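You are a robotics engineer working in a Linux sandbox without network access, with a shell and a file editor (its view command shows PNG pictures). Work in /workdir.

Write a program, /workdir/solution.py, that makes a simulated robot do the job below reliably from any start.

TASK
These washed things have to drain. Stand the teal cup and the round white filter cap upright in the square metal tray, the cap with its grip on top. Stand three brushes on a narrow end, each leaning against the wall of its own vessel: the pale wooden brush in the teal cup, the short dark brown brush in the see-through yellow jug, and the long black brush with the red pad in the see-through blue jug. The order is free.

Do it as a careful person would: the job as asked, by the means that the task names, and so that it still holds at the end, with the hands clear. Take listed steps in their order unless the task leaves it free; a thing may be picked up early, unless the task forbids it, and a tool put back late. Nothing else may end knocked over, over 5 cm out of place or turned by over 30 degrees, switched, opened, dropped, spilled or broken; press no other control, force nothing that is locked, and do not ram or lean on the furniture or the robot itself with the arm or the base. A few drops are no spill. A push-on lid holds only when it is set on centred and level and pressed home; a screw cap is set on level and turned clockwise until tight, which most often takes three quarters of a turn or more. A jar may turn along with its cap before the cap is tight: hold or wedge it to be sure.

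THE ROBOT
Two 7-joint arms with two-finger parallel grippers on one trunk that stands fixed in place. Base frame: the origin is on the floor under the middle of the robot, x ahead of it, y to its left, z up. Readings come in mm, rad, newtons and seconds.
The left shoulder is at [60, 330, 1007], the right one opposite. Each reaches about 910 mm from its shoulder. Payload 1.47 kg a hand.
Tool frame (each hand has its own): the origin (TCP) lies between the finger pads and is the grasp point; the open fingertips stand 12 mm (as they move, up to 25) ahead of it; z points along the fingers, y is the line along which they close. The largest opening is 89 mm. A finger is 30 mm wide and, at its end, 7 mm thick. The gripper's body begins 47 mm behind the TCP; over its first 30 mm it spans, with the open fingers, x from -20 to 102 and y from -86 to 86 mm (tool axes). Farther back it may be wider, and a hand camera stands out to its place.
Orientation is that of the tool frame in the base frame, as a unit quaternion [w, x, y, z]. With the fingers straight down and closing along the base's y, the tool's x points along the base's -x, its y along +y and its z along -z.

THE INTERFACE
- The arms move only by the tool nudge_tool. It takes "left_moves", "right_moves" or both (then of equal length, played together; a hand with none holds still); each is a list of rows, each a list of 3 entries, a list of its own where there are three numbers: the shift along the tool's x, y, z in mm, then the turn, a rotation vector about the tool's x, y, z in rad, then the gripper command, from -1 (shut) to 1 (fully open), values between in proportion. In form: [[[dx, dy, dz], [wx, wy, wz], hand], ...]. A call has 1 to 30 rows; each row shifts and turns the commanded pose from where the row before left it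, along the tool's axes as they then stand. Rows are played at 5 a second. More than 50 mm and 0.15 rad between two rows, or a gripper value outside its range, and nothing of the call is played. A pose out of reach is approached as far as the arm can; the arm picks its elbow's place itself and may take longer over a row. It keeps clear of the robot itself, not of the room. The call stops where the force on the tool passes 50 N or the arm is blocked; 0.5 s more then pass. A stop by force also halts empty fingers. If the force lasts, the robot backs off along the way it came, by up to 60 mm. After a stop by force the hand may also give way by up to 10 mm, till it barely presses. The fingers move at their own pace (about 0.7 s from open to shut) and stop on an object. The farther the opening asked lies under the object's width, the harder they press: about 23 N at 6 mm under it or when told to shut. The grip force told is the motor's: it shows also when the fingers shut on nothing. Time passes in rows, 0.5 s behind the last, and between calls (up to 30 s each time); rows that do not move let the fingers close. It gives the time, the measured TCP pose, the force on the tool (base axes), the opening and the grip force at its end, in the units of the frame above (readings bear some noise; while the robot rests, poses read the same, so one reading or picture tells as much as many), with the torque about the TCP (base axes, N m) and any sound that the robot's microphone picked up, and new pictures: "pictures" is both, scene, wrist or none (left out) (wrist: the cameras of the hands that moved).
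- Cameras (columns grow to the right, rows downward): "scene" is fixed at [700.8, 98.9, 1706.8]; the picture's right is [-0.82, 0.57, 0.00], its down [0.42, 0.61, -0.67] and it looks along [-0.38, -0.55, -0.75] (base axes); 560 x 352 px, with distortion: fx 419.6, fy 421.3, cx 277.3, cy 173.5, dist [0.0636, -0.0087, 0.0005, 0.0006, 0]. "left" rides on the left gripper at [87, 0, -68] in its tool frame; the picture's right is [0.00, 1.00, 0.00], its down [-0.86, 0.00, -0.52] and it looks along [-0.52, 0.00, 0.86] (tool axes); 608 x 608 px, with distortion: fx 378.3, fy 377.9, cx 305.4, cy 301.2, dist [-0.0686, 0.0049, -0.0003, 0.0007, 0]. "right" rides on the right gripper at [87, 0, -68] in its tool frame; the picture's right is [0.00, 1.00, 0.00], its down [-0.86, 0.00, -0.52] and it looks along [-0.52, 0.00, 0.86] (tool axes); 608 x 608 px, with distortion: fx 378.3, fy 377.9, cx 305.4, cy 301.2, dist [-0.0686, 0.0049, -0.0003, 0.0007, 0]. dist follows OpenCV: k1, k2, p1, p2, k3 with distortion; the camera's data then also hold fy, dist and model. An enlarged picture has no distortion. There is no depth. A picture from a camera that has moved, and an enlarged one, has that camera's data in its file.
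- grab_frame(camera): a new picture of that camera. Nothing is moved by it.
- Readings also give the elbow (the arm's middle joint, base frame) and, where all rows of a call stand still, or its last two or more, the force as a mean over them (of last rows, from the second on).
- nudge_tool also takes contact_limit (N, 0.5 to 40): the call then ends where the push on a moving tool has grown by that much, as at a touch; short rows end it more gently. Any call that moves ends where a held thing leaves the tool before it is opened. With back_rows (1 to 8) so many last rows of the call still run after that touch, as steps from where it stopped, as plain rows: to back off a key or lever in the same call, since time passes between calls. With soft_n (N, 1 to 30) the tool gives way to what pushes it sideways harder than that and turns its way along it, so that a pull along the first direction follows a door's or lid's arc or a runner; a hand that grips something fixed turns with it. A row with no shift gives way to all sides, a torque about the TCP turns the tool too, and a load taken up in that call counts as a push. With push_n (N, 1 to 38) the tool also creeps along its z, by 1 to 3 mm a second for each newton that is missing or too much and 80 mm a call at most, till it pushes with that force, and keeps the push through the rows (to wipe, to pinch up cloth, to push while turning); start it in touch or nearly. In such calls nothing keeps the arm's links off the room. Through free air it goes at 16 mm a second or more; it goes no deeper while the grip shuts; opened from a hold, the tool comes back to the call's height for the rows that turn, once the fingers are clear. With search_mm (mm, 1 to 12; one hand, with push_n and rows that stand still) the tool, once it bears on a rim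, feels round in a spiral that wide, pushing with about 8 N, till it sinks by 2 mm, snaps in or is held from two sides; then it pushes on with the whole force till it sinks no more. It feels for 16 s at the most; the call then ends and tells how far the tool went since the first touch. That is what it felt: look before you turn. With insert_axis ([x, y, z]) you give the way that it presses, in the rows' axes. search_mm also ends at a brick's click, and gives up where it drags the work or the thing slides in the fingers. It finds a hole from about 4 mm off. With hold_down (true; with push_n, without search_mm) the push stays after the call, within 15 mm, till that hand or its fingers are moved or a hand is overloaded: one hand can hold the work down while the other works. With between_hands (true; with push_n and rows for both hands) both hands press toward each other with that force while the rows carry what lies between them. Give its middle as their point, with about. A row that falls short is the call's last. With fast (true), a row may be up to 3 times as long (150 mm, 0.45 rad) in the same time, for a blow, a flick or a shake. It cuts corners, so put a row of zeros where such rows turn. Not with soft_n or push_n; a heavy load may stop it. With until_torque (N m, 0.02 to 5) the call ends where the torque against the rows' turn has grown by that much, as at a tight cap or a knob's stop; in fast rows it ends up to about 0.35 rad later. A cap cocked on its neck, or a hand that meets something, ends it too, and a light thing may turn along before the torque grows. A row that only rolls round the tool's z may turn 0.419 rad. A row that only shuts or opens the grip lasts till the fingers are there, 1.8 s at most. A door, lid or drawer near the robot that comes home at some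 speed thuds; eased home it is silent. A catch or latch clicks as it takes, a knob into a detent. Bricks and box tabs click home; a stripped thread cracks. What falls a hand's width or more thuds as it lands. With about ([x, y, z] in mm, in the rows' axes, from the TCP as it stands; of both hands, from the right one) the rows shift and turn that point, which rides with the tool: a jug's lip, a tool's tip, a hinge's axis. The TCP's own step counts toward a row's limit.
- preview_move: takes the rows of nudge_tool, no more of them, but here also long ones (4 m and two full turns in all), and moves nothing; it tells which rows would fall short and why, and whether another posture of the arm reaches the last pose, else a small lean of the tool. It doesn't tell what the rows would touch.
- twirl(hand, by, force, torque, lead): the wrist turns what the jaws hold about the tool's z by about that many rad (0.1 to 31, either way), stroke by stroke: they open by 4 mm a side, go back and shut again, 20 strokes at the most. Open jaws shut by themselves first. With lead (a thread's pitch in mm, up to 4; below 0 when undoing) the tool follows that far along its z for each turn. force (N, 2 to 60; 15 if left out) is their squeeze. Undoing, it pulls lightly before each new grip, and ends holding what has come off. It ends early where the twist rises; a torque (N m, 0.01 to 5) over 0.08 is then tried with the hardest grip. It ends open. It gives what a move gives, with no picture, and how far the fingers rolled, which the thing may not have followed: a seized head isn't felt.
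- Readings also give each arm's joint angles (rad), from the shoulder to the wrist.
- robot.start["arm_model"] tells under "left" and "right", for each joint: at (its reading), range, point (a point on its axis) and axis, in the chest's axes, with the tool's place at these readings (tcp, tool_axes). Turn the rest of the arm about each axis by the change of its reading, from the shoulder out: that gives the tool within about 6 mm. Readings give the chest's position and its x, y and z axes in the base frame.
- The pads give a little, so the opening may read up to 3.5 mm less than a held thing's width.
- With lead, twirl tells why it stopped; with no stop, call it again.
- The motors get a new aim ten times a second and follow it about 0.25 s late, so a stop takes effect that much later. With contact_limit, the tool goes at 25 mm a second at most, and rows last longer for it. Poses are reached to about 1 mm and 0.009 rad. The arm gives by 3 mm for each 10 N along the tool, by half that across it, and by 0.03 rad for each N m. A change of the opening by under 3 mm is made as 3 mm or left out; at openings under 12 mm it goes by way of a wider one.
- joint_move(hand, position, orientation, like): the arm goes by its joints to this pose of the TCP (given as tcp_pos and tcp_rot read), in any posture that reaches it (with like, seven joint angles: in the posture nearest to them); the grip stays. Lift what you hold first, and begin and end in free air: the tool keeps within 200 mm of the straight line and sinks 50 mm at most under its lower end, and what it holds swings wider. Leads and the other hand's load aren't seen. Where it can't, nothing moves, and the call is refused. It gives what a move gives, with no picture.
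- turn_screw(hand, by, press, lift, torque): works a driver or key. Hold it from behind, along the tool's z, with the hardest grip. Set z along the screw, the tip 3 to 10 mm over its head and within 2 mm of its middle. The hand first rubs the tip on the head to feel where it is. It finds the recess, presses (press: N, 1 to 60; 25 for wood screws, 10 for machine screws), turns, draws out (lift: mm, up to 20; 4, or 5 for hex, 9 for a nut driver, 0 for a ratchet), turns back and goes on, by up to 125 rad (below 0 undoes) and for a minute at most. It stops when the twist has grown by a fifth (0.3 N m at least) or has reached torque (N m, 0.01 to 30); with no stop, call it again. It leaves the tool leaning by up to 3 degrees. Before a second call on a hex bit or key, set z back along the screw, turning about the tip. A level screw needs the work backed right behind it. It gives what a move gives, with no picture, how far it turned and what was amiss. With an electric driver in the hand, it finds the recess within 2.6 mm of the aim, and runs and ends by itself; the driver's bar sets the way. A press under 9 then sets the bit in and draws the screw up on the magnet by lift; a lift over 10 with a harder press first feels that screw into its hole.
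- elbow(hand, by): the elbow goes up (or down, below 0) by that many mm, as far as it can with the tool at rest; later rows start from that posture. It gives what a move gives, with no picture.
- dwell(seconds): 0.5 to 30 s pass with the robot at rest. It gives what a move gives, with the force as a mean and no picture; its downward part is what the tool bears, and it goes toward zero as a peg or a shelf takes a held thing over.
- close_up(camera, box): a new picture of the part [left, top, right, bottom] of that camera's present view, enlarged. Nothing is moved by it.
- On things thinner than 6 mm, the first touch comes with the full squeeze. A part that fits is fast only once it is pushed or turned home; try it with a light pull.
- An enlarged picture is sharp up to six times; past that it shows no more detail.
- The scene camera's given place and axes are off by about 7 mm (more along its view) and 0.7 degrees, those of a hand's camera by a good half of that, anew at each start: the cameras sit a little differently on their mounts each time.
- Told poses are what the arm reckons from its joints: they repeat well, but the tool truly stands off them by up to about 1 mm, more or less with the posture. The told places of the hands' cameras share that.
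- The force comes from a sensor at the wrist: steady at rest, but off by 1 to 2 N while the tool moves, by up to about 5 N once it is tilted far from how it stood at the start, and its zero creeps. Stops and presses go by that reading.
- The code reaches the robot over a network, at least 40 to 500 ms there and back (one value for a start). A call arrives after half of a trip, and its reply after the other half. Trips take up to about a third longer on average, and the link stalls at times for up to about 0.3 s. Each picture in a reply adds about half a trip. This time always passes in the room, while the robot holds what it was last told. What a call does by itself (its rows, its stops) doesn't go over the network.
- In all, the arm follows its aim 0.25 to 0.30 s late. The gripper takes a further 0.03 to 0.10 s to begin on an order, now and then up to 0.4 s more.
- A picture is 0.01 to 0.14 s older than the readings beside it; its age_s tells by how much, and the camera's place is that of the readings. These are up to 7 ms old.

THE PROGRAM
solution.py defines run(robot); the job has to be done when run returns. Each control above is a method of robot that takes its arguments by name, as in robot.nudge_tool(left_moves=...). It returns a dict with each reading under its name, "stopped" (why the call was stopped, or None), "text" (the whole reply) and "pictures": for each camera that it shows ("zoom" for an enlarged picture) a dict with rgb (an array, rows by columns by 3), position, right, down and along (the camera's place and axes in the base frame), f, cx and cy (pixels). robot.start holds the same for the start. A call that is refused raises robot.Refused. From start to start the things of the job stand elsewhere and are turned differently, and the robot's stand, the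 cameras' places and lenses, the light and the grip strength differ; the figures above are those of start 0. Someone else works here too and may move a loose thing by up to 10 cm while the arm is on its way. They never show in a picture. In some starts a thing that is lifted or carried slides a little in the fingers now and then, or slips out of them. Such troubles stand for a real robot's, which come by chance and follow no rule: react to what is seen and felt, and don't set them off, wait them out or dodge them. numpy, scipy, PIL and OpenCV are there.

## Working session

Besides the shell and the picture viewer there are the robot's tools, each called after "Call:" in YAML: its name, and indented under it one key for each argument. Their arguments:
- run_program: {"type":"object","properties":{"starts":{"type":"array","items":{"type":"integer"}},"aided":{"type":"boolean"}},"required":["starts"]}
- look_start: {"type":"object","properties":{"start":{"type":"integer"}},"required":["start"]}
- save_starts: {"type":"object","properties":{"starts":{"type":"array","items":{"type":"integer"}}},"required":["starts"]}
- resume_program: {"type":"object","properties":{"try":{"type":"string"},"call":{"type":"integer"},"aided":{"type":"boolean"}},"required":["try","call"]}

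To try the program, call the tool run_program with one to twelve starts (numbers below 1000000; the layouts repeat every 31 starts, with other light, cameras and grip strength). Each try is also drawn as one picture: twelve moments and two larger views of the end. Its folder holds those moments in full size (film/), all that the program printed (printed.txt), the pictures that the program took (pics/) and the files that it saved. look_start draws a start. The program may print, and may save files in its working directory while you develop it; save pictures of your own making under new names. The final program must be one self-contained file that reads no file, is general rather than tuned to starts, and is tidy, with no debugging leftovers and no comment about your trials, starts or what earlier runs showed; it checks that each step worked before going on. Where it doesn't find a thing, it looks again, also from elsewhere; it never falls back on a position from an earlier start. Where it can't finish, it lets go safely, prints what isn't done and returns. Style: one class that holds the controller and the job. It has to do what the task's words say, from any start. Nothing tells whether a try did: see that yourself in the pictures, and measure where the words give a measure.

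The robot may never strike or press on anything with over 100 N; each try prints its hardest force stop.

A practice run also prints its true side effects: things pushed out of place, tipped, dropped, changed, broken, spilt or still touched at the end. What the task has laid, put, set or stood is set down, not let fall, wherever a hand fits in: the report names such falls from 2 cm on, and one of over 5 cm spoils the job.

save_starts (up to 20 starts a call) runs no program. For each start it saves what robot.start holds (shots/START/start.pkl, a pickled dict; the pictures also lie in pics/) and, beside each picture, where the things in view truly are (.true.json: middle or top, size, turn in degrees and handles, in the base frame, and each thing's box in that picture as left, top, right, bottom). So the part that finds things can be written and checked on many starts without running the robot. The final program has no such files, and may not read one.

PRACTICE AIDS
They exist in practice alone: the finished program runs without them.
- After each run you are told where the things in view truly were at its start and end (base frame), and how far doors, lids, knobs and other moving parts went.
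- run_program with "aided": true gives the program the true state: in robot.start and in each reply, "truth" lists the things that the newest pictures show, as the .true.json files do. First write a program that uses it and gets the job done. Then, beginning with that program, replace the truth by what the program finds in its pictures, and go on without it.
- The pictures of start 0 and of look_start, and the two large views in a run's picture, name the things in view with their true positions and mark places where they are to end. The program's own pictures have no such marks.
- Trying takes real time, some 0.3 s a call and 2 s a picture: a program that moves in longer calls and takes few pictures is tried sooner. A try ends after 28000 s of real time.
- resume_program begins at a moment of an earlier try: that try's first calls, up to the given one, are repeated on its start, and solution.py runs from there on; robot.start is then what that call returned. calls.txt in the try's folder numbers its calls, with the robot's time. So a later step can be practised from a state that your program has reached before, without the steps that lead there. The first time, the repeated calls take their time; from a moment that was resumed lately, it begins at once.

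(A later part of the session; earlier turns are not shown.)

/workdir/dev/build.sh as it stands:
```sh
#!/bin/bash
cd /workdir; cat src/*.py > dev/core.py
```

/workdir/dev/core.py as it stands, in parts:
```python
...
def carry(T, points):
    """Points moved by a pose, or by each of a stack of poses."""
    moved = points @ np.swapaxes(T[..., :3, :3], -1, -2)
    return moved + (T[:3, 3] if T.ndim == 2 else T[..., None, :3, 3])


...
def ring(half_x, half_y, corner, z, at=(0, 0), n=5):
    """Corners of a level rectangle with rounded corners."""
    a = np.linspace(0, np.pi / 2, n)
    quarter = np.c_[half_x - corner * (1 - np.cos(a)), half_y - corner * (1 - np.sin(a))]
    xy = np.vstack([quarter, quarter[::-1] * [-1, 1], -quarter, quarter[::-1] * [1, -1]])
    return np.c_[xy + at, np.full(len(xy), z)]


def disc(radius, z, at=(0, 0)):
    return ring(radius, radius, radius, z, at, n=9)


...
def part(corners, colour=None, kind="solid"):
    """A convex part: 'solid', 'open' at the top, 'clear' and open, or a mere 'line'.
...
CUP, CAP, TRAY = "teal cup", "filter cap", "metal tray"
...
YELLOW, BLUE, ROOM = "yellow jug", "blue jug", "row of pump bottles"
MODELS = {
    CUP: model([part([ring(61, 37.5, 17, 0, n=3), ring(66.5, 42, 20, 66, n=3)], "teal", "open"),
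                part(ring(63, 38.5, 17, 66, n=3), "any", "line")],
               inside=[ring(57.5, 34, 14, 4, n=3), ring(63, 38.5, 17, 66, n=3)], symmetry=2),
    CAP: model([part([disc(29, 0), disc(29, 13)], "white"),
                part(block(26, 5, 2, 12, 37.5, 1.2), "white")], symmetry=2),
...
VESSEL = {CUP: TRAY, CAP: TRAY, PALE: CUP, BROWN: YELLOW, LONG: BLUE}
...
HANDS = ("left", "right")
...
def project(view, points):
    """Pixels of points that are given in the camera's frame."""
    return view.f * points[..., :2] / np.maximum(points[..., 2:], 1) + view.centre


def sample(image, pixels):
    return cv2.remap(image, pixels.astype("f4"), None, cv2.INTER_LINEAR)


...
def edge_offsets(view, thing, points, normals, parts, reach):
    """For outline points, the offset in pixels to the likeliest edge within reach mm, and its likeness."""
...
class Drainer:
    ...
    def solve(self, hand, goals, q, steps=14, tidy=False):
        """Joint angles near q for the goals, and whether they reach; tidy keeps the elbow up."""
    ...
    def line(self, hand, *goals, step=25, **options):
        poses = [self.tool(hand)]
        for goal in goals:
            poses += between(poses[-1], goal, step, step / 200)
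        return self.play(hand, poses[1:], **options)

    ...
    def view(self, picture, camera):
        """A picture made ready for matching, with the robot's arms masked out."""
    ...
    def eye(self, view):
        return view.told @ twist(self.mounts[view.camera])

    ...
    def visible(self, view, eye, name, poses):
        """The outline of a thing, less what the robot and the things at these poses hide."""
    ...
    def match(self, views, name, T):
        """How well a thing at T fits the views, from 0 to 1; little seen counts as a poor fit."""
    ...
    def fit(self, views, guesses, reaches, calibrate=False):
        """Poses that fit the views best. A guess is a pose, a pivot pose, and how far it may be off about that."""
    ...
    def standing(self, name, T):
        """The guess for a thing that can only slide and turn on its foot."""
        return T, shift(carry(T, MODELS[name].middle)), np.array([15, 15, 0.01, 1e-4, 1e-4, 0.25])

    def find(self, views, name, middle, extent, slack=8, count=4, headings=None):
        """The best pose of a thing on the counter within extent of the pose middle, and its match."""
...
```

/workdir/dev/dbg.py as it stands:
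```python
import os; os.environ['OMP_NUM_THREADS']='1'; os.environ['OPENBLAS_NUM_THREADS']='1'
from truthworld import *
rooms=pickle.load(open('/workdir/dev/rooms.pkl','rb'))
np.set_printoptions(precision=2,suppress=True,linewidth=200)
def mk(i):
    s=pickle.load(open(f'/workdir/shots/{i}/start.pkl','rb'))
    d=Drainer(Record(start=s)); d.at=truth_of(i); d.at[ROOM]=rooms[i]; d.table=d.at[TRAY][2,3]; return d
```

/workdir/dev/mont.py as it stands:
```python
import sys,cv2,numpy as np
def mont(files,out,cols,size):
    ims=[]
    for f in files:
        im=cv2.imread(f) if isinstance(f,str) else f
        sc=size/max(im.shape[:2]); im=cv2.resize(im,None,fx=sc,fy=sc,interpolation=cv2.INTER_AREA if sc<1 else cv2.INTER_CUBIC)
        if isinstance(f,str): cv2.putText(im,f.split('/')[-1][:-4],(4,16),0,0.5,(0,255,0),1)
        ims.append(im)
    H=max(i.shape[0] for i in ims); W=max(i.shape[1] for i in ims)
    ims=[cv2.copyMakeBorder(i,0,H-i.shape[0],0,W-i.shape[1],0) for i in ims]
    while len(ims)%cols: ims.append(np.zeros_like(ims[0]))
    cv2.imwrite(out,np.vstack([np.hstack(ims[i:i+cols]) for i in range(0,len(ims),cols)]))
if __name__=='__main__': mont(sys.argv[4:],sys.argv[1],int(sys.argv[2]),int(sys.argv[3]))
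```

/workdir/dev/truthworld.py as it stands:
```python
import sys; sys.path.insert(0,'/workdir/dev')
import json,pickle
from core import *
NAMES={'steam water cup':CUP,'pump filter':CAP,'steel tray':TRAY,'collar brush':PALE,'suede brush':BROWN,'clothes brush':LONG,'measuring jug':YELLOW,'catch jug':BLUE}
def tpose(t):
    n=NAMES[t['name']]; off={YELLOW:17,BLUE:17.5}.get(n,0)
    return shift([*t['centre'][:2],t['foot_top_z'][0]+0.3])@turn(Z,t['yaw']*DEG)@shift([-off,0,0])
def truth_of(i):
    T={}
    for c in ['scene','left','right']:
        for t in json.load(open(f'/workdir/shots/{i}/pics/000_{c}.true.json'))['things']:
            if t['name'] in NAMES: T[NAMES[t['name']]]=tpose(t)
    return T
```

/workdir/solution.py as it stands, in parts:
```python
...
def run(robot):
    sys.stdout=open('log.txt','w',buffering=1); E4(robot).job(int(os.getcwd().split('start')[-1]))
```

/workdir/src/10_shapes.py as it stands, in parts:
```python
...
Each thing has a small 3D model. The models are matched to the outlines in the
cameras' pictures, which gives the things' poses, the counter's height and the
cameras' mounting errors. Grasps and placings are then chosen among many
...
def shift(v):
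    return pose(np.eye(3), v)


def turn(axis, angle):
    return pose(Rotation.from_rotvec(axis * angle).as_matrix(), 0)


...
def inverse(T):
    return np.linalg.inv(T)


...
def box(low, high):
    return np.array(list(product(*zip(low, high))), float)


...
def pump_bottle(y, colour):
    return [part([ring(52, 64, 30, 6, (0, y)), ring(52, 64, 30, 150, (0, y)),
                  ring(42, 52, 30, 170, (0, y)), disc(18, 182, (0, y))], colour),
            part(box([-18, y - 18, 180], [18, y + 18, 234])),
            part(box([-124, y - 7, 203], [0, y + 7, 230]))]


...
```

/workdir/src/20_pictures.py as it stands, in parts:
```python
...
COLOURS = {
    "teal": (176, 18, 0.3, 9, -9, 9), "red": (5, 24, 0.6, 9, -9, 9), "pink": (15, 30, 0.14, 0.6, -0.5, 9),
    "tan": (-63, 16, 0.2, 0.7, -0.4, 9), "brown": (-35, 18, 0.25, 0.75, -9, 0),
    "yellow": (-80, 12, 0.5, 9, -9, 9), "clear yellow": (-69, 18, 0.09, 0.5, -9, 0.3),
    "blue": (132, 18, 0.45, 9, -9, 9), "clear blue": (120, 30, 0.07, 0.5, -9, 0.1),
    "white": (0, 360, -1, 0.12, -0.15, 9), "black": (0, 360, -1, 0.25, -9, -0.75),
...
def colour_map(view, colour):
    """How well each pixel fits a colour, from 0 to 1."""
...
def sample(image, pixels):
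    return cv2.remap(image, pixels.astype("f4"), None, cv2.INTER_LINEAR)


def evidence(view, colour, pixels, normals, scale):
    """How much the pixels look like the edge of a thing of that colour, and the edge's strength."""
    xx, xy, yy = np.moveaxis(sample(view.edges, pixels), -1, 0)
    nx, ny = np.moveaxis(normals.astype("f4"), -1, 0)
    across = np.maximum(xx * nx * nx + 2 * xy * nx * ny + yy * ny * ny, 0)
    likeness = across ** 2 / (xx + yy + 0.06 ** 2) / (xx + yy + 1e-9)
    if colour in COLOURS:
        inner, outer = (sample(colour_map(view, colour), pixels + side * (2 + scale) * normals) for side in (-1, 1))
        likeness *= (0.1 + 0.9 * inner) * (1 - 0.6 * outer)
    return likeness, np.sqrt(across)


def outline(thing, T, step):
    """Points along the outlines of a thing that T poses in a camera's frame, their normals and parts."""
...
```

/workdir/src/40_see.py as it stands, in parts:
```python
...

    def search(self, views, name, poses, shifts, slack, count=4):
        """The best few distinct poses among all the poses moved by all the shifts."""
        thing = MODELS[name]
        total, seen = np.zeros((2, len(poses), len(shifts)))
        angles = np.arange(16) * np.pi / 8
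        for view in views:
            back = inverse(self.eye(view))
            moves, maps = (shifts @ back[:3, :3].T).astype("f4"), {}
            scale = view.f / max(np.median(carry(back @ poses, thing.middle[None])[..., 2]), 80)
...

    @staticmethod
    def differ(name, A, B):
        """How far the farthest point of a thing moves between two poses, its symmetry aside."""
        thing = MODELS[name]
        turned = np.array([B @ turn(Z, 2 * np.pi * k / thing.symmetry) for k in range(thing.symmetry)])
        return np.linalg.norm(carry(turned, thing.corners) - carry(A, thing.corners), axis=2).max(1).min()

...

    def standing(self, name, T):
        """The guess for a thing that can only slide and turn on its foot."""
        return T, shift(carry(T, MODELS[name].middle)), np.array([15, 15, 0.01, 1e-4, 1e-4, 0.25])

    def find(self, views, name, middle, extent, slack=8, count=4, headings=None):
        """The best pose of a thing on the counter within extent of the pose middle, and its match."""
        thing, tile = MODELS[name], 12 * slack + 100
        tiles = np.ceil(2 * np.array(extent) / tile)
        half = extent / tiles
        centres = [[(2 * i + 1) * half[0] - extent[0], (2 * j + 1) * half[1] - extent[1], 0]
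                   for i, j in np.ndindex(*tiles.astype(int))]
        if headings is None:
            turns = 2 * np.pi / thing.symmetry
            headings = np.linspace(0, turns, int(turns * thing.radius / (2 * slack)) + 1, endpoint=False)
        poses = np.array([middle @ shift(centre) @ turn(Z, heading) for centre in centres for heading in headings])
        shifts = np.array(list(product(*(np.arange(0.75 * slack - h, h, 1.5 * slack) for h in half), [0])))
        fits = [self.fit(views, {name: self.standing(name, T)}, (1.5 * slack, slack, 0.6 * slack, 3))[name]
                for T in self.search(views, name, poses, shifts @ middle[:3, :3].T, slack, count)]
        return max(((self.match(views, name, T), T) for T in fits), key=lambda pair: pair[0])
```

```bash
cd /workdir/dev; cat >> dbg.py <<'E'
from mont import mont
import time,glob
def err(n,T,G):
    E=inverse(G)@T; a=np.arctan2(E[1,0],E[0,0])/DEG; p=360/MODELS[n].symmetry
    return np.r_[(T-G)[:2,3],(a+p/2)%p-p/2]
def overlay(d,v,poses=None,box=None,zoom=1):
    im=(255*(v.rgb[:,:,::-1]/255.)**.75).astype('u1').copy(); im[v.free==0]=im[v.free==0]//2+np.uint8([60,0,60]); poses=poses or d.at
    if zoom!=1: im=cv2.resize(im,None,fx=zoom,fy=zoom,interpolation=cv2.INTER_CUBIC)
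    for n in poses:
        P,N,I=d.visible(v,d.eye(v),n,poses)
        if len(P)>5:
            o,l,sc=edge_offsets(v,MODELS[n],P,N,I,3); g=l*np.exp(-.5*(o/(1+sc))**2)
            for p,k in zip((project(v,P)+.5)*zoom-.5,g): cv2.circle(im,np.round(p*8).astype(int),8,(0,255,0) if k>.3 else (0,0,255),-1,cv2.LINE_AA,3)
    return im
def mkv(d,l):
    d.state={**d.state,**l['state']}; v=d.view(l['picture'],l['camera']); p=l['picture']; v.rgb=p['rgb']
    if 'dist' in p:
        K=lambda fy:np.array([[p['f'],0,p['cx']],[0,fy,p['cy']],[0,0,1]]); v.rgb=cv2.undistort(p['rgb'],K(p['fy']),np.array(p['dist']),None,K(p['f']))
    return v
E
cat > tsurvey.py <<'E'
from dbg import *
THINGS=[n for n in MODELS if n!=ROOM]
def survey(i,verbose=True):
    d=mk(i); G=d.at; d.at={}; d.table=900; t0=time.time(); s0=d.state
    m,d.at[ROOM]=d.find([d.scene],ROOM,shift([750,0,900]),(450,950),slack=22,headings=np.arange(-80,81,10)*DEG)
    L=pickle.load(open(f'/workdir/runs/011_start{i}/survey.pkl','rb'))
    V=[mkv(d,l) for l in L[1:]]; W=[v for v in V if v.camera!='scene']
    S=[mkv(d,dict(state=s0,picture=s0['pictures'][h],camera=h)) for h in HANDS]
    ms={}; found={}
    for n in THINGS: ms[n],found[n]=d.find(W,n,d.at[ROOM]@shift([-250,100,0]),(280,480),slack=10)
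    t1=time.time(); d.at.update(found); e0={n:err(n,d.at[n],G[n]) for n in THINGS}
    g=lambda:{n:d.standing(n,T) for n,T in d.at.items()}
    d.at=d.fit(W+S,g(),(12,8,5,3),True)
    d.at=d.fit(V+S,g(),(25,18,12,8,5,3,2,2),True)
    print(i,f'{t1-t0:.0f}+{time.time()-t1:.0f}s dz {d.table-G[TRAY][2,3]+.3:.1f}',*[f"{c[0]}{(m*[1,1,1,57,57,57]).round(1)}" for c,m in d.mounts.items()])
    print('   ',*[f"{n.split()[0][:4]} {ms[n]:.2f}/{d.match(V,n,d.at[n]):.2f}{err(n,d.at[n],G[n]).round(1)}" for n in THINGS])
    return d,V,S,G
if __name__=='__main__':
    for i in map(int,sys.argv[1:]):
        d,V,S,G=survey(i); pickle.dump((d.at,d.mounts,d.table),open(f'/tmp/sv{i}.pkl','wb'))
E
(python tsurvey.py 0 1 5 10 12 > /tmp/a.txt 2>&1 & python tsurvey.py 15 18 22 24 27 > /tmp/b.txt 2>&1; wait); cat /tmp/a.txt /tmp/b.txt | sed 's/  */ /g'
```

```text
0 23+3s dz 0.1 s[ 6.2 -0.9 3.5 -1.1 0. -0. ] l[ 2.9 -1.1 3.6 -0.1 0.4 -0.1] r[ 1.7 0.2 -3.9 -0.3 0.6 -0.1]
 teal 0.67/0.79[ 0.7 -1.2 -0.5] filt 0.12/0.14[182.9 243.5 37.5] meta 0.59/0.76[-0.3 -1.2 -0.4] pale 0.61/0.65[-0.9 -0.1 0.6] dark 0.50/0.67[-0.4 -0.4 0.6] long 0.49/0.54[-0.9 -1. -0.2] yell 0.55/0.60[ 2.3 0.7 -2. ] blue 0.43/0.53[-0.3 0.7 -0.6]
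1 35+5s dz 1.4 s[ 0.7 4.3 -7. -0.9 -0.1 -0.2] l[ 4.3 2.2 -0.6 0.2 -0. 0.2] r[ 5.2 -3. 2. -0.1 0. 0.3]
 teal 0.45/0.79[ 0.5 -0.2 -0.6] filt 0.35/0.46[-0.1 -0.4 0.3] meta 0.48/0.79[ 0.6 -1. -0.4] pale 0.37/0.60[-0.4 -0.2 -0.5] dark 0.34/0.67[-0.2 0.4 -0.5] long 0.28/0.52[ 0.2 -0.5 -0.4] yell 0.34/0.61[-2.4 0. -0.8] blue 0.33/0.54[ 0.5 0.7 -0.5]
5 31+4s dz 1.6 s[-0.4 4.4 0.9 -0.1 -0.7 -0. ] l[ 0.8 2.3 -1.1 0.1 -0.1 0.1] r[-5. -0.8 2.2 -0.4 0.1 -0.4]
 teal 0.56/0.73[ 0.3 0.2 -0.3] filt 0.45/0.48[-0.2 -0.1 -0.7] meta 0.73/0.80[ 0.6 -1.4 0.4] pale 0.48/0.55[-0.6 -0.5 -0.1] dark 0.50/0.66[-0.1 -0.8 0.5] long 0.47/0.59[ 0.2 -0. -0.3] yell 0.43/0.58[-0.6 0.6 -0.1] blue 0.42/0.57[ 2.6 2.3 -0.9]
10 25+3s dz 2.0 s[ 6.1 3.7 -4.9 -0. -0.7 -0.2] l[ 4.8 6.1 -6. 0.2 0.5 0.2] r[-2. 2.4 -4.2 -0.5 -0. -0.4]
 teal 0.37/0.74[-0. -2.1 -0.3] filt 0.15/0.15[499.5 266.9 -76. ] meta 0.50/0.73[-1.5 -3.5 0. ] pale 0.55/0.60[-0.6 -0.7 0. ] dark 0.39/0.64[-0.4 -2.9 0.8] long 0.39/0.53[-0.6 -1.7 0.1] yell 0.27/0.59[-1. -0.9 0. ] blue 0.34/0.57[ 1.2 -1.4 0.6]
12 32+4s dz 1.6 s[ 2.2 -10.3 -9.2 -0.2 0.3 0.5] l[ 4.1 0.1 3.3 0.1 -0.1 -0.2] r[-0.1 -4.1 -4.2 0.2 -0.2 -0.3]
 teal 0.43/0.75[0.5 0.6 0.3] filt 0.41/0.45[-0.1 0.7 -0.7] meta 0.57/0.73[0.5 2. 0.4] pale 0.30/0.53[-1. 1. -0.1] dark 0.37/0.56[ 1.1 -0. 1.2] long 0.41/0.51[ 0. -0.1 0.3] yell 0.38/0.60[ 0.5 2.7 -0. ] blue 0.31/0.52[0.7 2.8 0.8]
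15 18+2s dz 0.8 s[-0.3 -5.4 -0.5 -0.4 -0.2 -0.6] l[ 0.5 1.2 -0.6 0.5 0.5 0. ] r[-1.1 1.4 -2.2 -0.3 0.1 0.1]
 teal 0.65/0.81[ 0.9 1.2 -0.1] filt 0.00/0.00[ 7. 581.3 -67.8] meta 0.75/0.77[ 1.7 0.8 -0.3] pale 0.69/0.62[ 0.8 0.2 -0.1] dark 0.61/0.66[ 0.4 1. -0.3] long 0.48/0.46[ 0.1 0.4 -0.2] yell 0.53/0.58[4.8 2.5 0.6] blue 0.40/0.48[3.6 1.2 0.9]
18 23+3s dz -2.2 s[-2.4 0.5 10.2 -0.7 0.3 -0.6] l[ 4.3 -4.9 -2.9 -0.4 0. -0.5] r[-0.9 -1.9 0.4 -0.5 -0.1 -0.5]
 teal 0.57/0.72[1. 1.1 0.4] filt 0.30/0.41[2.2 0.9 1.2] meta 0.58/0.77[0.1 0.3 0.9] pale 0.49/0.69[1.7 1.6 0.7] dark 0.57/0.64[-1. -1.6 0.3] long 0.47/0.58[ 1.5 -0.8 0.8] yell 0.39/0.47[-1.6 1.2 -1.2] blue 0.35/0.55[1.6 0.8 1.3]
22 40+4s dz 1.3 s[-6.8 7.9 11.6 0.9 0.1 0.2] l[3.8 0.3 5.8 0.2 0.2 0.4] r[ 3.1 0.6 -7.6 -0.6 -0.1 0.1]
 teal 0.55/0.74[ 0.3 -2. 0.2] filt 0.33/0.42[-0.7 -1.7 0.1] meta 0.64/0.77[ 0.6 -2.5 0.2] pale 0.34/0.52[-1.4 -1.7 0.2] dark 0.51/0.63[-0.4 -1.3 0.3] long 0.35/0.53[-0.7 -2.3 0.3] yell 0.47/0.59[-1.7 -1.1 0.5] blue 0.44/0.55[ 0.9 -3.3 0.5]
24 32+4s dz 0.1 s[ 0.8 -1.8 -3.6 0.5 -0.5 0.2] l[ 4. 2.1 -5.9 0.2 0.8 -0.3] r[ 6. -0.6 -10.6 0. -0.5 -0.4]
 teal 0.29/0.72[ 1.3 -1. -0.4] filt 0.27/0.41[ 0.7 -0.9 -0.3] meta 0.38/0.73[ 0.9 -3.6 -0.1] pale 0.25/0.60[ 0.2 -0.4 -0.3] dark 0.21/0.64[ 0.4 -1. -0.3] long 0.33/0.51[-0.1 -1.9 -0.1] yell 0.20/0.57[-1. 0.6 1.8] blue 0.17/0.50[0.8 0.1 0.1]
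27 39+4s dz 1.3 s[ 4.5 -0.7 -5.3 -0. -0.7 -0.6] l[ 2.7 3. 7.7 0. -0.1 0.2] r[ 0.9 0.8 -0.2 0. -0.2 -0.1]
 teal 0.46/0.75[-0.2 0.7 0. ] filt 0.36/0.44[-1.3 0.3 0.2] meta 0.53/0.75[-0.7 0.6 0.1] pale 0.33/0.59[-1.3 -0.2 0.6] dark 0.50/0.70[-0.5 -0.5 -0.2] long 0.43/0.54[-0.6 0.7 0.3] yell 0.45/0.58[ 0.4 2.7 -1.8] blue 0.29/0.48[-0.7 2.2 0.7]
```

```bash
cd /workdir/dev; python - <<'E'
from dbg import *
ims=[]
for i,ks in ((10,(-3,-2)),(15,(-3,-2)),(1,(-3,2))):
    d=mk(i); G=d.at; d.at,d.mounts,d.table=pickle.load(open(f'/tmp/sv{i}.pkl','rb')); d.at[CAP]=G[CAP]
    L=pickle.load(open(f'/workdir/runs/011_start{i}/survey.pkl','rb'))
    print(i,(inverse(d.at[ROOM])@G[CAP])[:3,3])
    for k in ks:
        v=mkv(d,L[k]); ims.append(overlay(d,v)); print(d.match([v],CAP,G[CAP]))
mont(ims,'/workdir/viz/a.png',3,560)
E
```

```text
10 [-458.9  -173.39   -1.7 ]
0.41642614215356494
0.12897942628422288
15 [-452.19 -158.96   -0.52]
0.4341291182964739
0.23521655434353472
1 [-398.42 -165.13   -1.06]
0.558717333408714
0.0
```

View /workdir/viz/a.png

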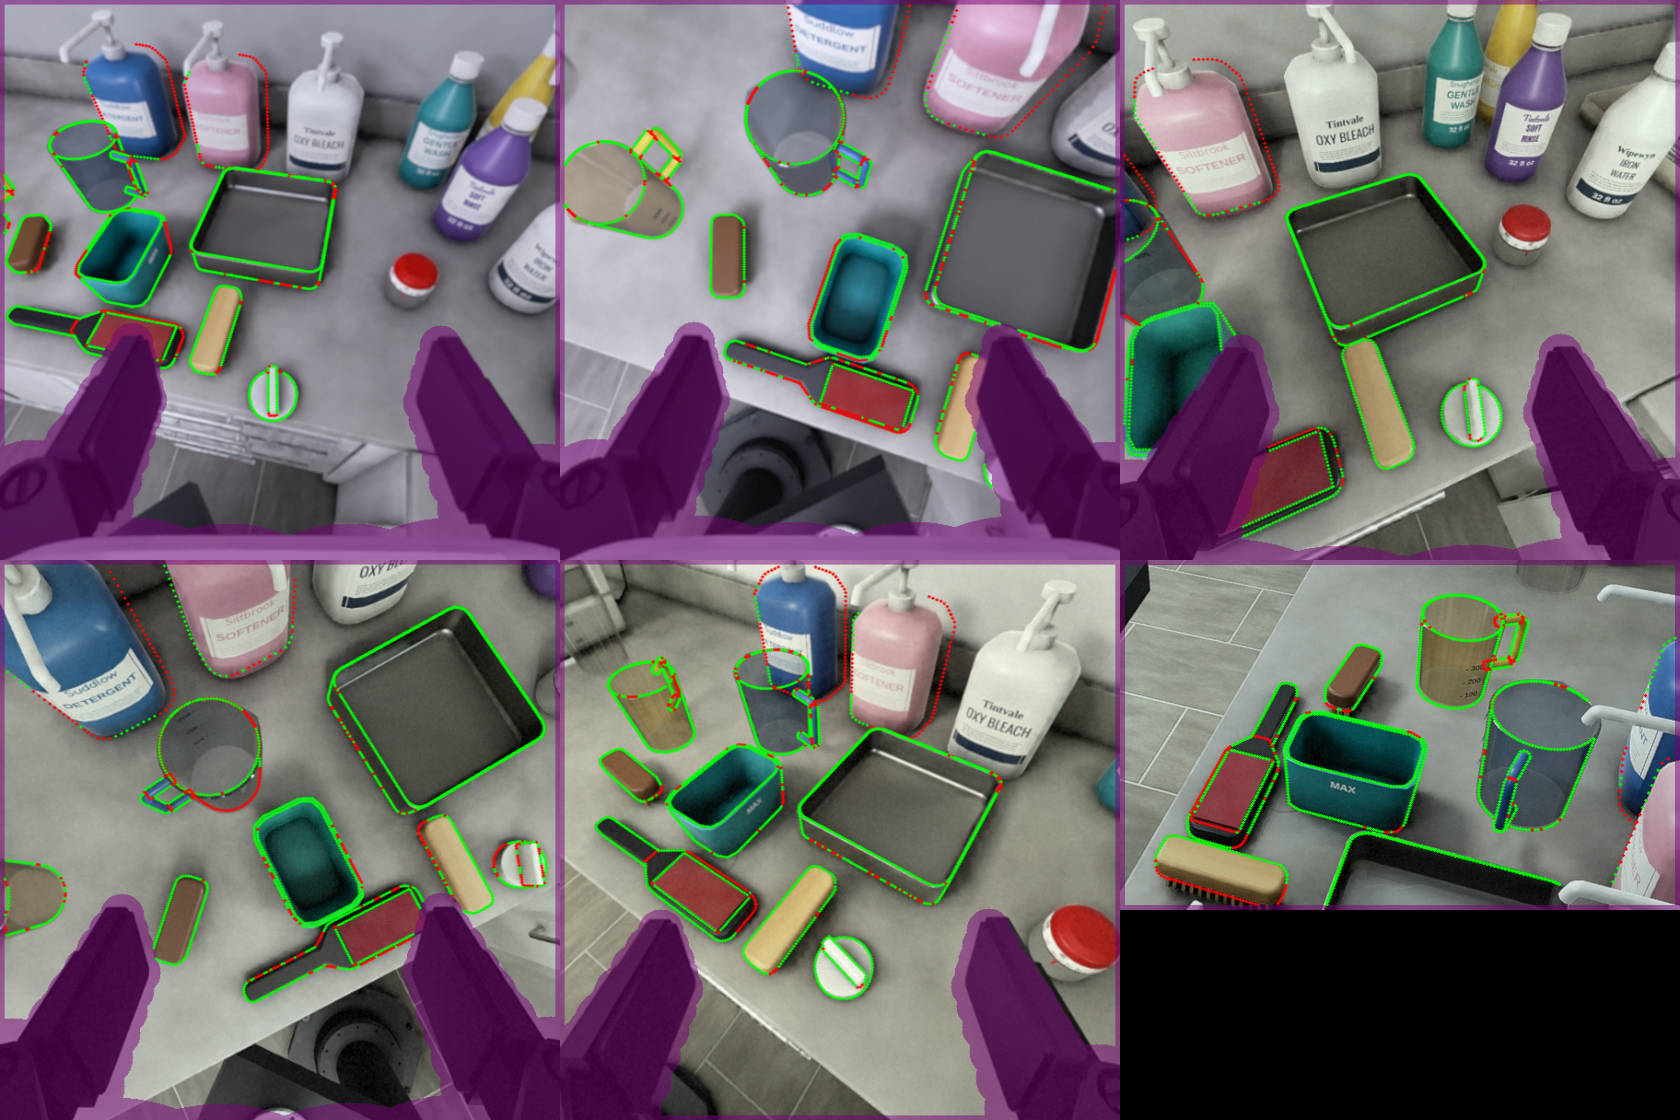

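```bash
cd /workdir/dev; cat > fitbottle.py <<'E'
from dbg import *
import core
from scipy.optimize import minimize
D=[]
for i in (1,10,22,5,27):
    d=mk(i); G=d.at; d.at,d.mounts,d.table=pickle.load(open(f'/tmp/sv{i}.pkl','rb')); d.at[CAP]=G[CAP]
    V=[mkv(d,l) for l in pickle.load(open(f'/workdir/runs/011_start{i}/survey.pkl','rb'))[1:]]; D.append((d,V))
def mdl(hx,hy,r,z0,zs,k1,z1,k2,z2,sp):
    return Record(parts=[part([ring(hx-3,hy-3,r-3,0,(0,y)),ring(hx,hy,r,z0,(0,y)),ring(hx,hy,r,zs,(0,y)),ring(hx-k1,hy-k1*hy/hx,max(r-k1*.5,2),z1,(0,y)),disc(k2,z2,(0,y))],c) for y,c in((sp,'blue'),(0,'pink'))],middle=np.array([0,90,90.]),radius=250)
x=np.array([44,56,28,6,135,8,158,22,174,180.])
for it,reach in enumerate((14,10,8,6,4,4,3,3)):
    MODELS[ROOM]=mdl(*x); alt=[mdl(*(x+e)) for e in np.eye(len(x))]
    for d,V in D: d.at[ROOM]=d.fit(V,{ROOM:d.standing(ROOM,d.at[ROOM])},(reach,reach*.7))[ROOM]
    H=np.eye(len(x))/25; b=np.zeros(len(x))
    for d,V in D:
        for v in V:
            P,N,I=d.visible(v,d.eye(v),ROOM,d.at)
            if len(P)<6: continue
            o,l,sc=edge_offsets(v,MODELS[ROOM],P,N,I,reach); M=inverse(d.eye(v))@d.at[ROOM]
            def sup(m): return np.select([I==k for k in range(2)],[(N@project(v,carry(M,p.corners)).T).max(1) for p in m.parts])
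            s0=sup(MODELS[ROOM]); J=np.array([sup(m)-s0 for m in alt]).T; w=l/(1+(o/(reach*sc*.5))**2)**2*.1
            H+=J.T@(J*w[:,None]); b+=J.T@(w*o)
    x+=np.linalg.solve(H,b); print(x.round(1),[round(d.match(V,ROOM,d.at[ROOM]),2) for d,V in D])
pickle.dump([d.at[ROOM] for d,V in D],open('/tmp/r5.pkl','wb'))
# top view mosaics in the room frame
ims=[]
for (d,V) in D[:4]:
  for z in (0,):
    g=np.dstack([*np.meshgrid(np.arange(-560,160,2.),np.arange(760,-640,-2.)),np.full((700,360),z)]); acc=[]
    for v in V[3:]:
        P=carry(inverse(d.eye(v))@d.at[ROOM],g); uv=project(v,P); im=sample(v.rgb,uv).astype('f4'); im[sample(v.free,uv)==0]=np.nan; acc.append(im/np.nanmedian(im,axis=(0,1))*120)
    im=np.nan_to_num(np.nanmedian(acc,0)).clip(0,255).astype('u1')[:,:,::-1].copy()
    for xx in range(-500,160,100): cv2.line(im,((xx+560)//2,0),((xx+560)//2,700),(0,255,255) if xx else (0,0,255),1)
    for yy in range(-600,760,100): cv2.line(im,(0,(760-yy)//2),(360,(760-yy)//2),(0,255,255) if yy else (0,0,255),1)
    ims.append(im)
mont(ims,'/workdir/viz/a.png',4,700)
E
python fitbottle.py 2>&1 | grep -v -i warn | grep -v nanmed
```

```text
[ 45.3  58.1  34.    8.  142.    6.5 158.7  19.5 174.3 179.8] [np.float64(0.31), np.float64(0.32), np.float64(0.31), np.float64(0.28), np.float64(0.31)]
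[ 46.   59.   35.8   8.7 144.5   5.9 158.5  18.6 174.5 179.7] [np.float64(0.39), np.float64(0.37), np.float64(0.4), np.float64(0.35), np.float64(0.38)]
[ 46.5  59.4  36.6   9.5 145.3   5.6 158.6  17.7 174.5 179.7] [np.float64(0.43), np.float64(0.38), np.float64(0.43), np.float64(0.37), np.float64(0.41)]
[ 46.9  59.8  37.5  10.3 145.7   5.3 158.5  16.8 174.7 179.7] [np.float64(0.44), np.float64(0.38), np.float64(0.45), np.float64(0.39), np.float64(0.42)]
[ 47.1  60.   38.2   9.8 145.9   5.3 158.3  15.8 175.  179.6] [np.float64(0.46), np.float64(0.38), np.float64(0.45), np.float64(0.41), np.float64(0.42)]
[ 47.4  60.2  38.5   9.3 146.1   5.  158.1  15.  175.3 179.5] [np.float64(0.46), np.float64(0.38), np.float64(0.46), np.float64(0.42), np.float64(0.43)]
[ 47.6  60.2  38.7   8.8 146.4   4.9 157.9  14.6 175.4 179.5] [np.float64(0.46), np.float64(0.38), np.float64(0.46), np.float64(0.42), np.float64(0.43)]
[ 47.7  60.3  38.8   8.3 146.5   4.7 157.7  14.3 175.6 179.5] [np.float64(0.46), np.float64(0.38), np.float64(0.46), np.float64(0.42), np.float64(0.43)]
```

View /workdir/viz/a.png

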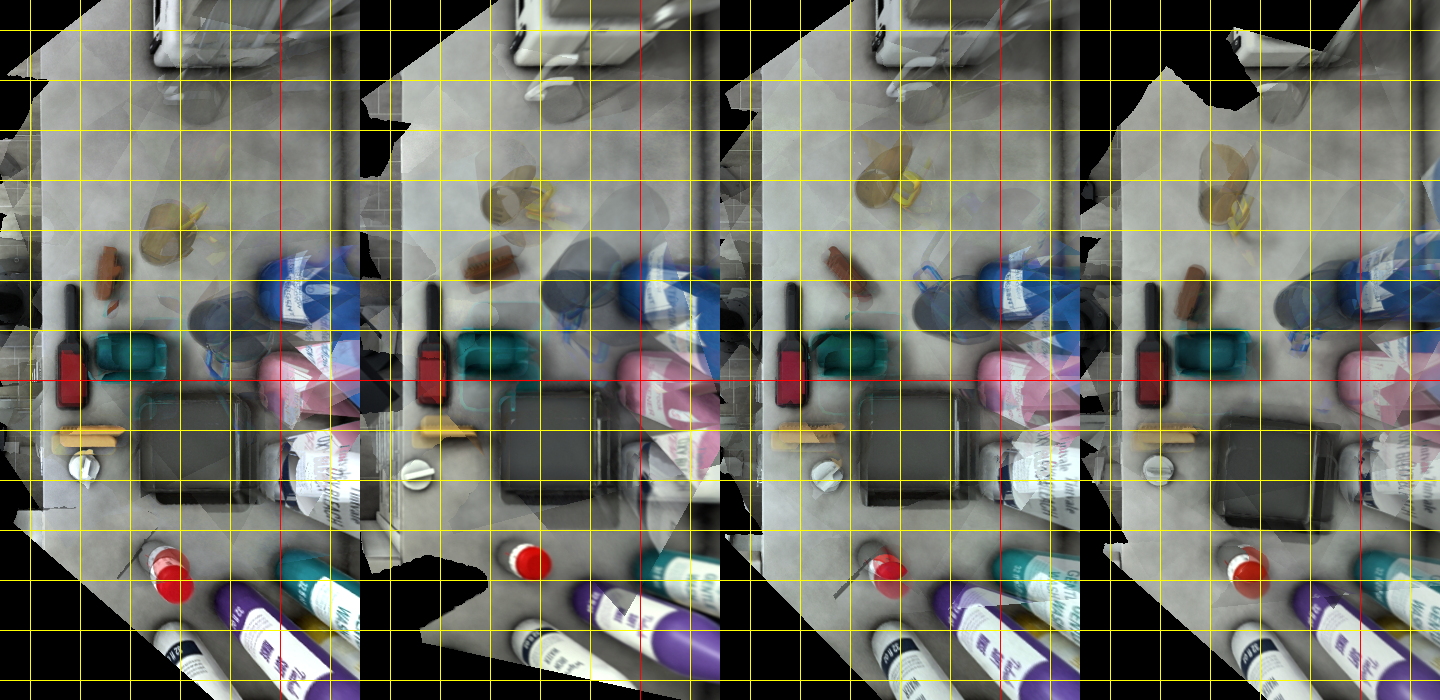

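```bash
cd /workdir; python - <<'E'
s=open('/workdir/src/10_shapes.py').read()
a=s.index('    return [part([ring(52, 64'); b=s.index('            part(box([-18, y')
s=s[:a]+'''    return [part([ring(45, 57, 36, 0, (0, y)), ring(48, 60, 39, 8, (0, y)), ring(48, 60, 39, 146, (0, y)),
                  ring(43, 54, 36, 158, (0, y)), disc(14, 176, (0, y))], colour),
'''+s[b:].replace("y - 18, 180]","y - 18, 176]")
open('/workdir/src/10_shapes.py','w').write(s)
E
bash dev/build.sh; cd dev; python - <<'E' 2>&1 | head -40 | cut -c1-150
import cProfile,pstats,tsurvey
cProfile.run('tsurvey.survey(1)','/tmp/p'); pstats.Stats('/tmp/p').sort_stats('tottime').print_stats(14)
E
```

```text
1 34+5s dz 1.4 s[ 0.9  4.2 -7.1 -0.9 -0.1 -0.2] l[ 4.1  2.  -0.7  0.2  0.   0.2] r[ 5.2 -3.   1.9 -0.1  0.   0.3]
    teal 0.45/0.79[ 0.5 -0.2 -0.6] filt 0.36/0.46[-0.2 -0.4  0.3] meta 0.45/0.79[ 0.6 -1.1 -0.5] pale 0.41/0.60[-0.4 -0.2 -0.5] dark 0.35/0.67[-0.2  0
Mon Jan  4 04:31:11 2027    /tmp/p

         7471770 function calls (7418819 primitive calls) in 39.196 seconds

   Ordered by: internal time
   List reduced from 338 to 14 due to restriction <14>

   ncalls  tottime  percall  cumtime  percall filename:lineno(function)
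        9    5.933    0.659   30.371    3.375 /workdir/dev/core.py:731(search)
    16904    4.384    0.000    4.384    0.000 {remap}
    13314    4.091    0.000    7.265    0.001 /workdir/dev/core.py:329(<genexpr>)
      153    3.506    0.023    3.506    0.023 {method 'partition' of 'numpy.ndarray' objects}
     5896    2.848    0.000   12.784    0.002 /workdir/dev/core.py:322(evidence)
   346203    2.421    0.000    2.421    0.000 {method 'reduce' of 'numpy.ufunc' objects}
    20160    2.367    0.000    2.367    0.000 /workdir/dev/core.py:313(project)
    10741    2.253    0.000    4.920    0.000 /workdir/dev/core.py:355(hidden)
    16478    1.933    0.000    4.949    0.000 /workdir/dev/core.py:334(outline)
   164172    0.979    0.000    0.979    0.000 {method 'astype' of 'numpy.ndarray' objects}
     1376    0.860    0.001    0.860    0.001 {dilate}
     8876    0.416    0.000    0.531    0.000 /workdir/dev/core.py:302(colour_map)
```

```bash
cd /workdir; python - <<'E'
s=open('src/20_pictures.py').read()
s=s.replace('''    if colour in COLOURS:
        inner, outer = (sample(colour_map(view, colour), pixels + side * (2 + scale) * normals) for side in (-1, 1))
''','''    if colour in COLOURS:
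        aside = ((2 + scale) * normals).astype("f4")
        inner, outer = (sample(colour_map(view, colour), pixels + side * aside) for side in (-1, 1))
''').replace('pixels.astype("f4"), None','np.asarray(pixels, "f4"), None')
s+='''

def vote(view, thing, poses, shifts, slack):
    """For every pose and shift in a camera's frame: the support that its outline has, and the share in view."""
    support, shown = np.zeros((2, len(poses), len(shifts)))
    middles = carry(poses, thing.middle[None]) + shifts
    sizes = view.f * (thing.radius + slack) / np.maximum(middles[..., 2:], 40)
    size = np.array(view.free.shape[::-1])
    low, high = project(view, middles) - 1.5 * sizes, project(view, middles) + 1.5 * sizes
    inside = ((low < size) & (high > 0)).all(2) & (middles[..., 2] > 0)
    if not inside.any():
        return support, shown
    scale = view.f / max(np.median(middles[inside][:, 2]), 80)
    stride = 2 if scale < 2 else 3
    low, high = np.maximum(low[inside].min(0), 0).astype(int), np.minimum(high[inside].max(0), size).astype(int) + 1
    grid = np.dstack(np.meshgrid(*(np.arange(a, b, stride, dtype="f4") for a, b in zip(low, high))))
    free, kernel = sample(view.free, grid), np.ones([2 * int(slack * scale / stride) + 1] * 2, "u1")
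    colours, maps = sorted({piece.colour for piece in thing.parts} - {None}), []
    for colour in colours:
        layers = np.array([cv2.dilate(evidence(view, colour, grid, normal, scale)[0], kernel)
                           for normal in np.exp(1j * np.pi / 8 * np.arange(16)).view(float).reshape(16, 2)])
        maps.extend((layers - 0.6 * layers.mean(0)) * free)
    maps = np.array(maps)
    first = np.array([16 * colours.index(piece.colour) if piece.colour else 0 for piece in thing.parts])
    for k in np.flatnonzero(inside.any(1)):
        points, normals, parts = outline(thing, poses[k], 1.2 * slack + 2)
        pixels = (project(view, points + shifts[inside[k], None]) - low) / stride + 0.5
        u, v = (np.clip(pixels[..., n].astype(int), 0, free.shape[1 - n] - 1) for n in (0, 1))
        facing = np.round(np.arctan2(normals[:, 1], normals[:, 0]) * 8 / np.pi).astype(int) % 16
        support[k, inside[k]] = maps[first[parts] + facing, v, u].sum(1) / max(len(points), 1)
        shown[k, inside[k]] = free[v, u].sum(1) / max(len(points), 1)
    return support, shown
'''
open('src/20_pictures.py','w').write(s)

s=open('src/40_see.py').read()
a=s.index('    def search('); b=s.index('    @staticmethod\n    def differ')
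s=s[:a]+s[b:]
a=s.index('    def standing(')
s=s[:a]+'''    def standing(self, name, T):
        """The guess for a thing that can only slide and turn on the counter or in the tray."""
        ground = self.table
        if name in VESSEL and TRAY in self.at and abs(carry(inverse(self.at[TRAY]) @ T, MODELS[name].middle)[:2]).max() < 90:
            ground += MODELS[TRAY].floor
        T = shift((ground - carry(T, MODELS[name].corners)[:, 2].min()) * Z) @ T
        return T, shift(carry(T, MODELS[name].middle)), np.array([15, 15, 0.01, 1e-4, 1e-4, 0.25])

    @staticmethod
    def loose(name, T):
        """The guess for a thing that may also have tilted."""
        return T, shift(carry(T, MODELS[name].middle)), np.array([10, 10, 3, 0.15, 0.15, 0.2])

    def resting(self, name, T):
        return self.standing(name, T) if T[2, 2] > 0.995 else self.loose(name, T)

    def search(self, views, name, poses, shifts, slack, guess, count=4, also=()):
        """The match and pose of the best fit that starts from one of the poses moved by one of the shifts."""
        backs = [inverse(self.eye(view)) for view in views]
        support, shown = np.sum([vote(view, MODELS[name], back @ poses, shifts @ back[:3, :3].T, slack)
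                                 for view, back in zip(views, backs)], axis=0)
        starts = list(also)
        for k, s in zip(*np.unravel_index(np.argsort(-support / (shown + 0.6), axis=None)[:300], shown.shape)):
            T = shift(shifts[s]) @ poses[k]
            if len(starts) < count and all(self.differ(name, T, other) > 2.5 * slack for other in starts):
                starts.append(T)
        fits = [self.fit(views, {name: guess(name, T)}, (1.5 * slack, slack, 0.6 * slack, 2.5))[name] for T in starts]
        return max(((self.match(views, name, T), T) for T in fits), key=lambda pair: pair[0])

    def sweep(self, views, name, T, area, extent, slack, swing=np.pi, **options):
        """Search a patch of the counter (its pose and half sides) for a thing posed like T, turned by up to swing."""
        thing = MODELS[name]
        tiles = np.ceil(np.array(extent) / (6 * slack + 50))
        half = extent / tiles
        centres = [[(2 * i + 1) * half[0] - extent[0], (2 * j + 1) * half[1] - extent[1], 0]
                   for i, j in np.ndindex(*tiles.astype(int))]
        swing = min(swing, np.pi / (thing.symmetry if abs(T[2, 2]) > 0.99 else 1))
        n = int(swing * min(thing.radius, 150) / (2 * slack)) + 1
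        T = shift(-carry(T, thing.middle) * [1, 1, 0]) @ T
        poses = np.array([shift(place * [1, 1, 0]) @ turn(Z, heading) @ T
                          for place in carry(area, np.array(centres)) for heading in np.arange(-n, n + 1) * swing / (n + 0.5)])
        shifts = np.array(list(product(*(np.arange(0.75 * slack - h, h, 1.5 * slack) for h in half), [0])))
        return self.search(views, name, poses, shifts @ area[:3, :3].T, slack, self.resting, **options)
'''
open('src/40_see.py','w').write(s)
E
bash dev/build.sh; cd dev; cat > tsurvey.py <<'E'
from dbg import *
THINGS=[n for n in MODELS if n!=ROOM]
def survey(i,verbose=True):
    d=mk(i); G=d.at; d.at={}; d.table=900; t0=time.time(); s0=d.state; up=shift(900*Z)
    m,d.at[ROOM]=d.sweep([d.scene],ROOM,up,shift([750,0,0]),(450,950),22,swing=1.4)
    L=pickle.load(open(f'/workdir/runs/011_start{i}/survey.pkl','rb'))
    V=[mkv(d,l) for l in L[1:]]; W=[v for v in V if v.camera!='scene']
    S=[mkv(d,dict(state=s0,picture=s0['pictures'][h],camera=h)) for h in HANDS]
    ms={}; found={}; area=lambda:d.at[ROOM]@shift([-270,100,0])
    for n in THINGS:
        if n!=CAP: ms[n],found[n]=d.sweep(W,n,up,area(),(230,460),10,count=3)
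    t1=time.time(); d.at.update(found)
    g=lambda:{n:d.standing(n,T) for n,T in d.at.items()}
    d.at=d.fit(W+S,g(),(12,8,5,3),True)
    d.at=d.fit(V+S,g(),(25,18,12,8,5,3,2,2),True); t2=time.time()
    ms[CAP],d.at[CAP]=d.sweep(V,CAP,shift(d.table*Z),area(),(230,460),5,count=6)
    print(i,f'{t1-t0:.0f}+{t2-t1:.0f}+{time.time()-t2:.0f}s dz {d.table-G[TRAY][2,3]+.3:.1f}',*[f"{n.split()[0][:4]} {ms[n]:.2f}/{d.match(V,n,d.at[n]):.2f}{np.abs(err(n,d.at[n],G[n])).max():5.1f}" for n in THINGS])
    return d,V,S,G
if __name__=='__main__':
    for i in map(int,sys.argv[1:]):
        d,V,S,G=survey(i); pickle.dump((d.at,d.mounts,d.table),open(f'/tmp/sv{i}.pkl','wb'))
E
(python tsurvey.py 0 1 5 10 12 > /tmp/a.txt 2>&1 & python tsurvey.py 15 18 22 24 27 > /tmp/b.txt 2>&1; wait); cat /tmp/a.txt /tmp/b.txt | sed 's/  */ /g'
```

```text
0 10+3+2s dz 0.1 teal 0.67/0.79 1.2 filt 0.40/0.40 0.8 meta 0.59/0.76 1.1 pale 0.61/0.65 0.9 dark 0.50/0.67 0.6 long 0.49/0.54 1.0 yell 0.55/0.59 2.3 blue 0.43/0.53 0.7
1 14+3+3s dz 1.4 teal 0.45/0.79 0.6 filt 0.46/0.46 0.6 meta 0.47/0.79 1.0 pale 0.41/0.60 0.5 dark 0.34/0.67 0.5 long 0.27/0.52 0.4 yell 0.34/0.61 2.4 blue 0.33/0.54 0.7
5 12+3+3s dz 1.5 teal 0.56/0.73 0.4 filt 0.47/0.47 0.7 meta 0.73/0.80 1.4 pale 0.48/0.55 0.5 dark 0.50/0.66 0.9 long 0.47/0.58 0.3 yell 0.43/0.58 0.9 blue 0.42/0.57 2.7
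10 9+2+2s dz 1.9 teal 0.34/0.74 2.1 filt 0.42/0.42 1.0 meta 0.53/0.73 3.5 pale 0.55/0.60 0.8 dark 0.39/0.64 2.9 long 0.39/0.53 1.8 yell 0.27/0.59 1.1 blue 0.34/0.57 1.3
12 12+3+3s dz 1.5 teal 0.44/0.74 0.6 filt 0.44/0.44 0.9 meta 0.57/0.73 2.0 pale 0.30/0.53 1.1 dark 0.38/0.56 1.2 long 0.41/0.50 0.3 yell 0.38/0.60 2.5 blue 0.31/0.52 2.7
15 7+2+2s dz 0.9 teal 0.65/0.81 1.2 filt 0.24/0.24310.5 meta 0.76/0.77 1.7 pale 0.69/0.62 0.8 dark 0.61/0.66 1.0 long 0.48/0.46 0.4 yell 0.53/0.58 4.8 blue 0.40/0.48 3.6
18 10+3+2s dz -2.7 teal 0.57/0.72 1.3 filt 0.40/0.40 2.6 meta 0.58/0.77 0.9 pale 0.49/0.68 2.1 dark 0.57/0.64 1.6 long 0.47/0.58 1.9 yell 0.39/0.47 1.4 blue 0.35/0.55 1.8
22 14+3+3s dz 1.3 teal 0.55/0.74 2.0 filt 0.42/0.42 1.6 meta 0.66/0.77 2.5 pale 0.34/0.52 1.7 dark 0.51/0.63 1.3 long 0.36/0.53 2.3 yell 0.47/0.59 1.5 blue 0.44/0.55 3.3
24 11+3+3s dz 0.2 teal 0.28/0.72 1.3 filt 0.40/0.40 1.2 meta 0.38/0.73 3.6 pale 0.25/0.59 0.5 dark 0.21/0.64 1.0 long 0.33/0.51 1.9 yell 0.20/0.57 1.8 blue 0.16/0.50 0.7
27 14+3+3s dz 1.3 teal 0.46/0.75 0.7 filt 0.44/0.44 1.3 meta 0.53/0.75 0.5 pale 0.34/0.59 1.2 dark 0.50/0.69 0.5 long 0.43/0.54 0.7 yell 0.45/0.58 2.7 blue 0.29/0.48 2.3
```

```bash
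cd /workdir/dev; cat > tcap.py <<'E'
from dbg import *
for i in (0,1,5,10,12,15,18,22,24,27):
    d=mk(i); G=d.at; d.at,d.mounts,d.table=pickle.load(open(f'/tmp/sv{i}.pkl','rb')); del d.at[CAP]
    V=[mkv(d,l) for l in pickle.load(open(f'/workdir/runs/011_start{i}/survey.pkl','rb'))[1:]]; out=[]
    for dark in map(float,sys.argv[1:]):
        COLOURS['white']=(0, 360, -1, 0.12, dark, 9)
        for v in V: v.colours={}
        for VV in (V,V[:3]):
            m,T=d.sweep(VV,CAP,shift(d.table*Z),d.at[ROOM]@shift([-270,100,0]),(230,460),5,count=2); out.append(f'{m:.2f} {abs(err(CAP,T,G[CAP])).max():5.1f}')
    print(i,*out,sep=' | ')
E
(python tcap.py 0.05 > /tmp/a.txt 2>&1 & python tcap.py 0.25 > /tmp/b.txt 2>&1; wait); paste /tmp/a.txt /tmp/b.txt
```

```text
0 | 0.44   0.6 | 0.40   6.8	0 | 0.45   0.5 | 0.48   6.3
1 | 0.50   0.6 | 0.33  19.7	1 | 0.49   0.3 | 0.31   0.9
5 | 0.51   0.2 | 0.43   0.6	5 | 0.44   0.2 | 0.40   0.5
10 | 0.47   1.3 | 0.37   5.4	10 | 0.49   1.3 | 0.45   5.7
12 | 0.51   0.9 | 0.32  23.6	12 | 0.51   0.9 | 0.32  23.7
15 | 0.40   0.7 | 0.24   7.2	15 | 0.46   0.7 | 0.35   0.7
18 | 0.49   2.6 | 0.48   3.2	18 | 0.49   2.5 | 0.54   3.1
22 | 0.46   1.6 | 0.28  10.8	22 | 0.45   1.6 | 0.30  11.2
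24 | 0.43   1.2 | 0.39   1.6	24 | 0.46   1.2 | 0.47   1.7
27 | 0.50   1.4 | 0.39   5.9	27 | 0.50   1.4 | 0.40   7.1
```

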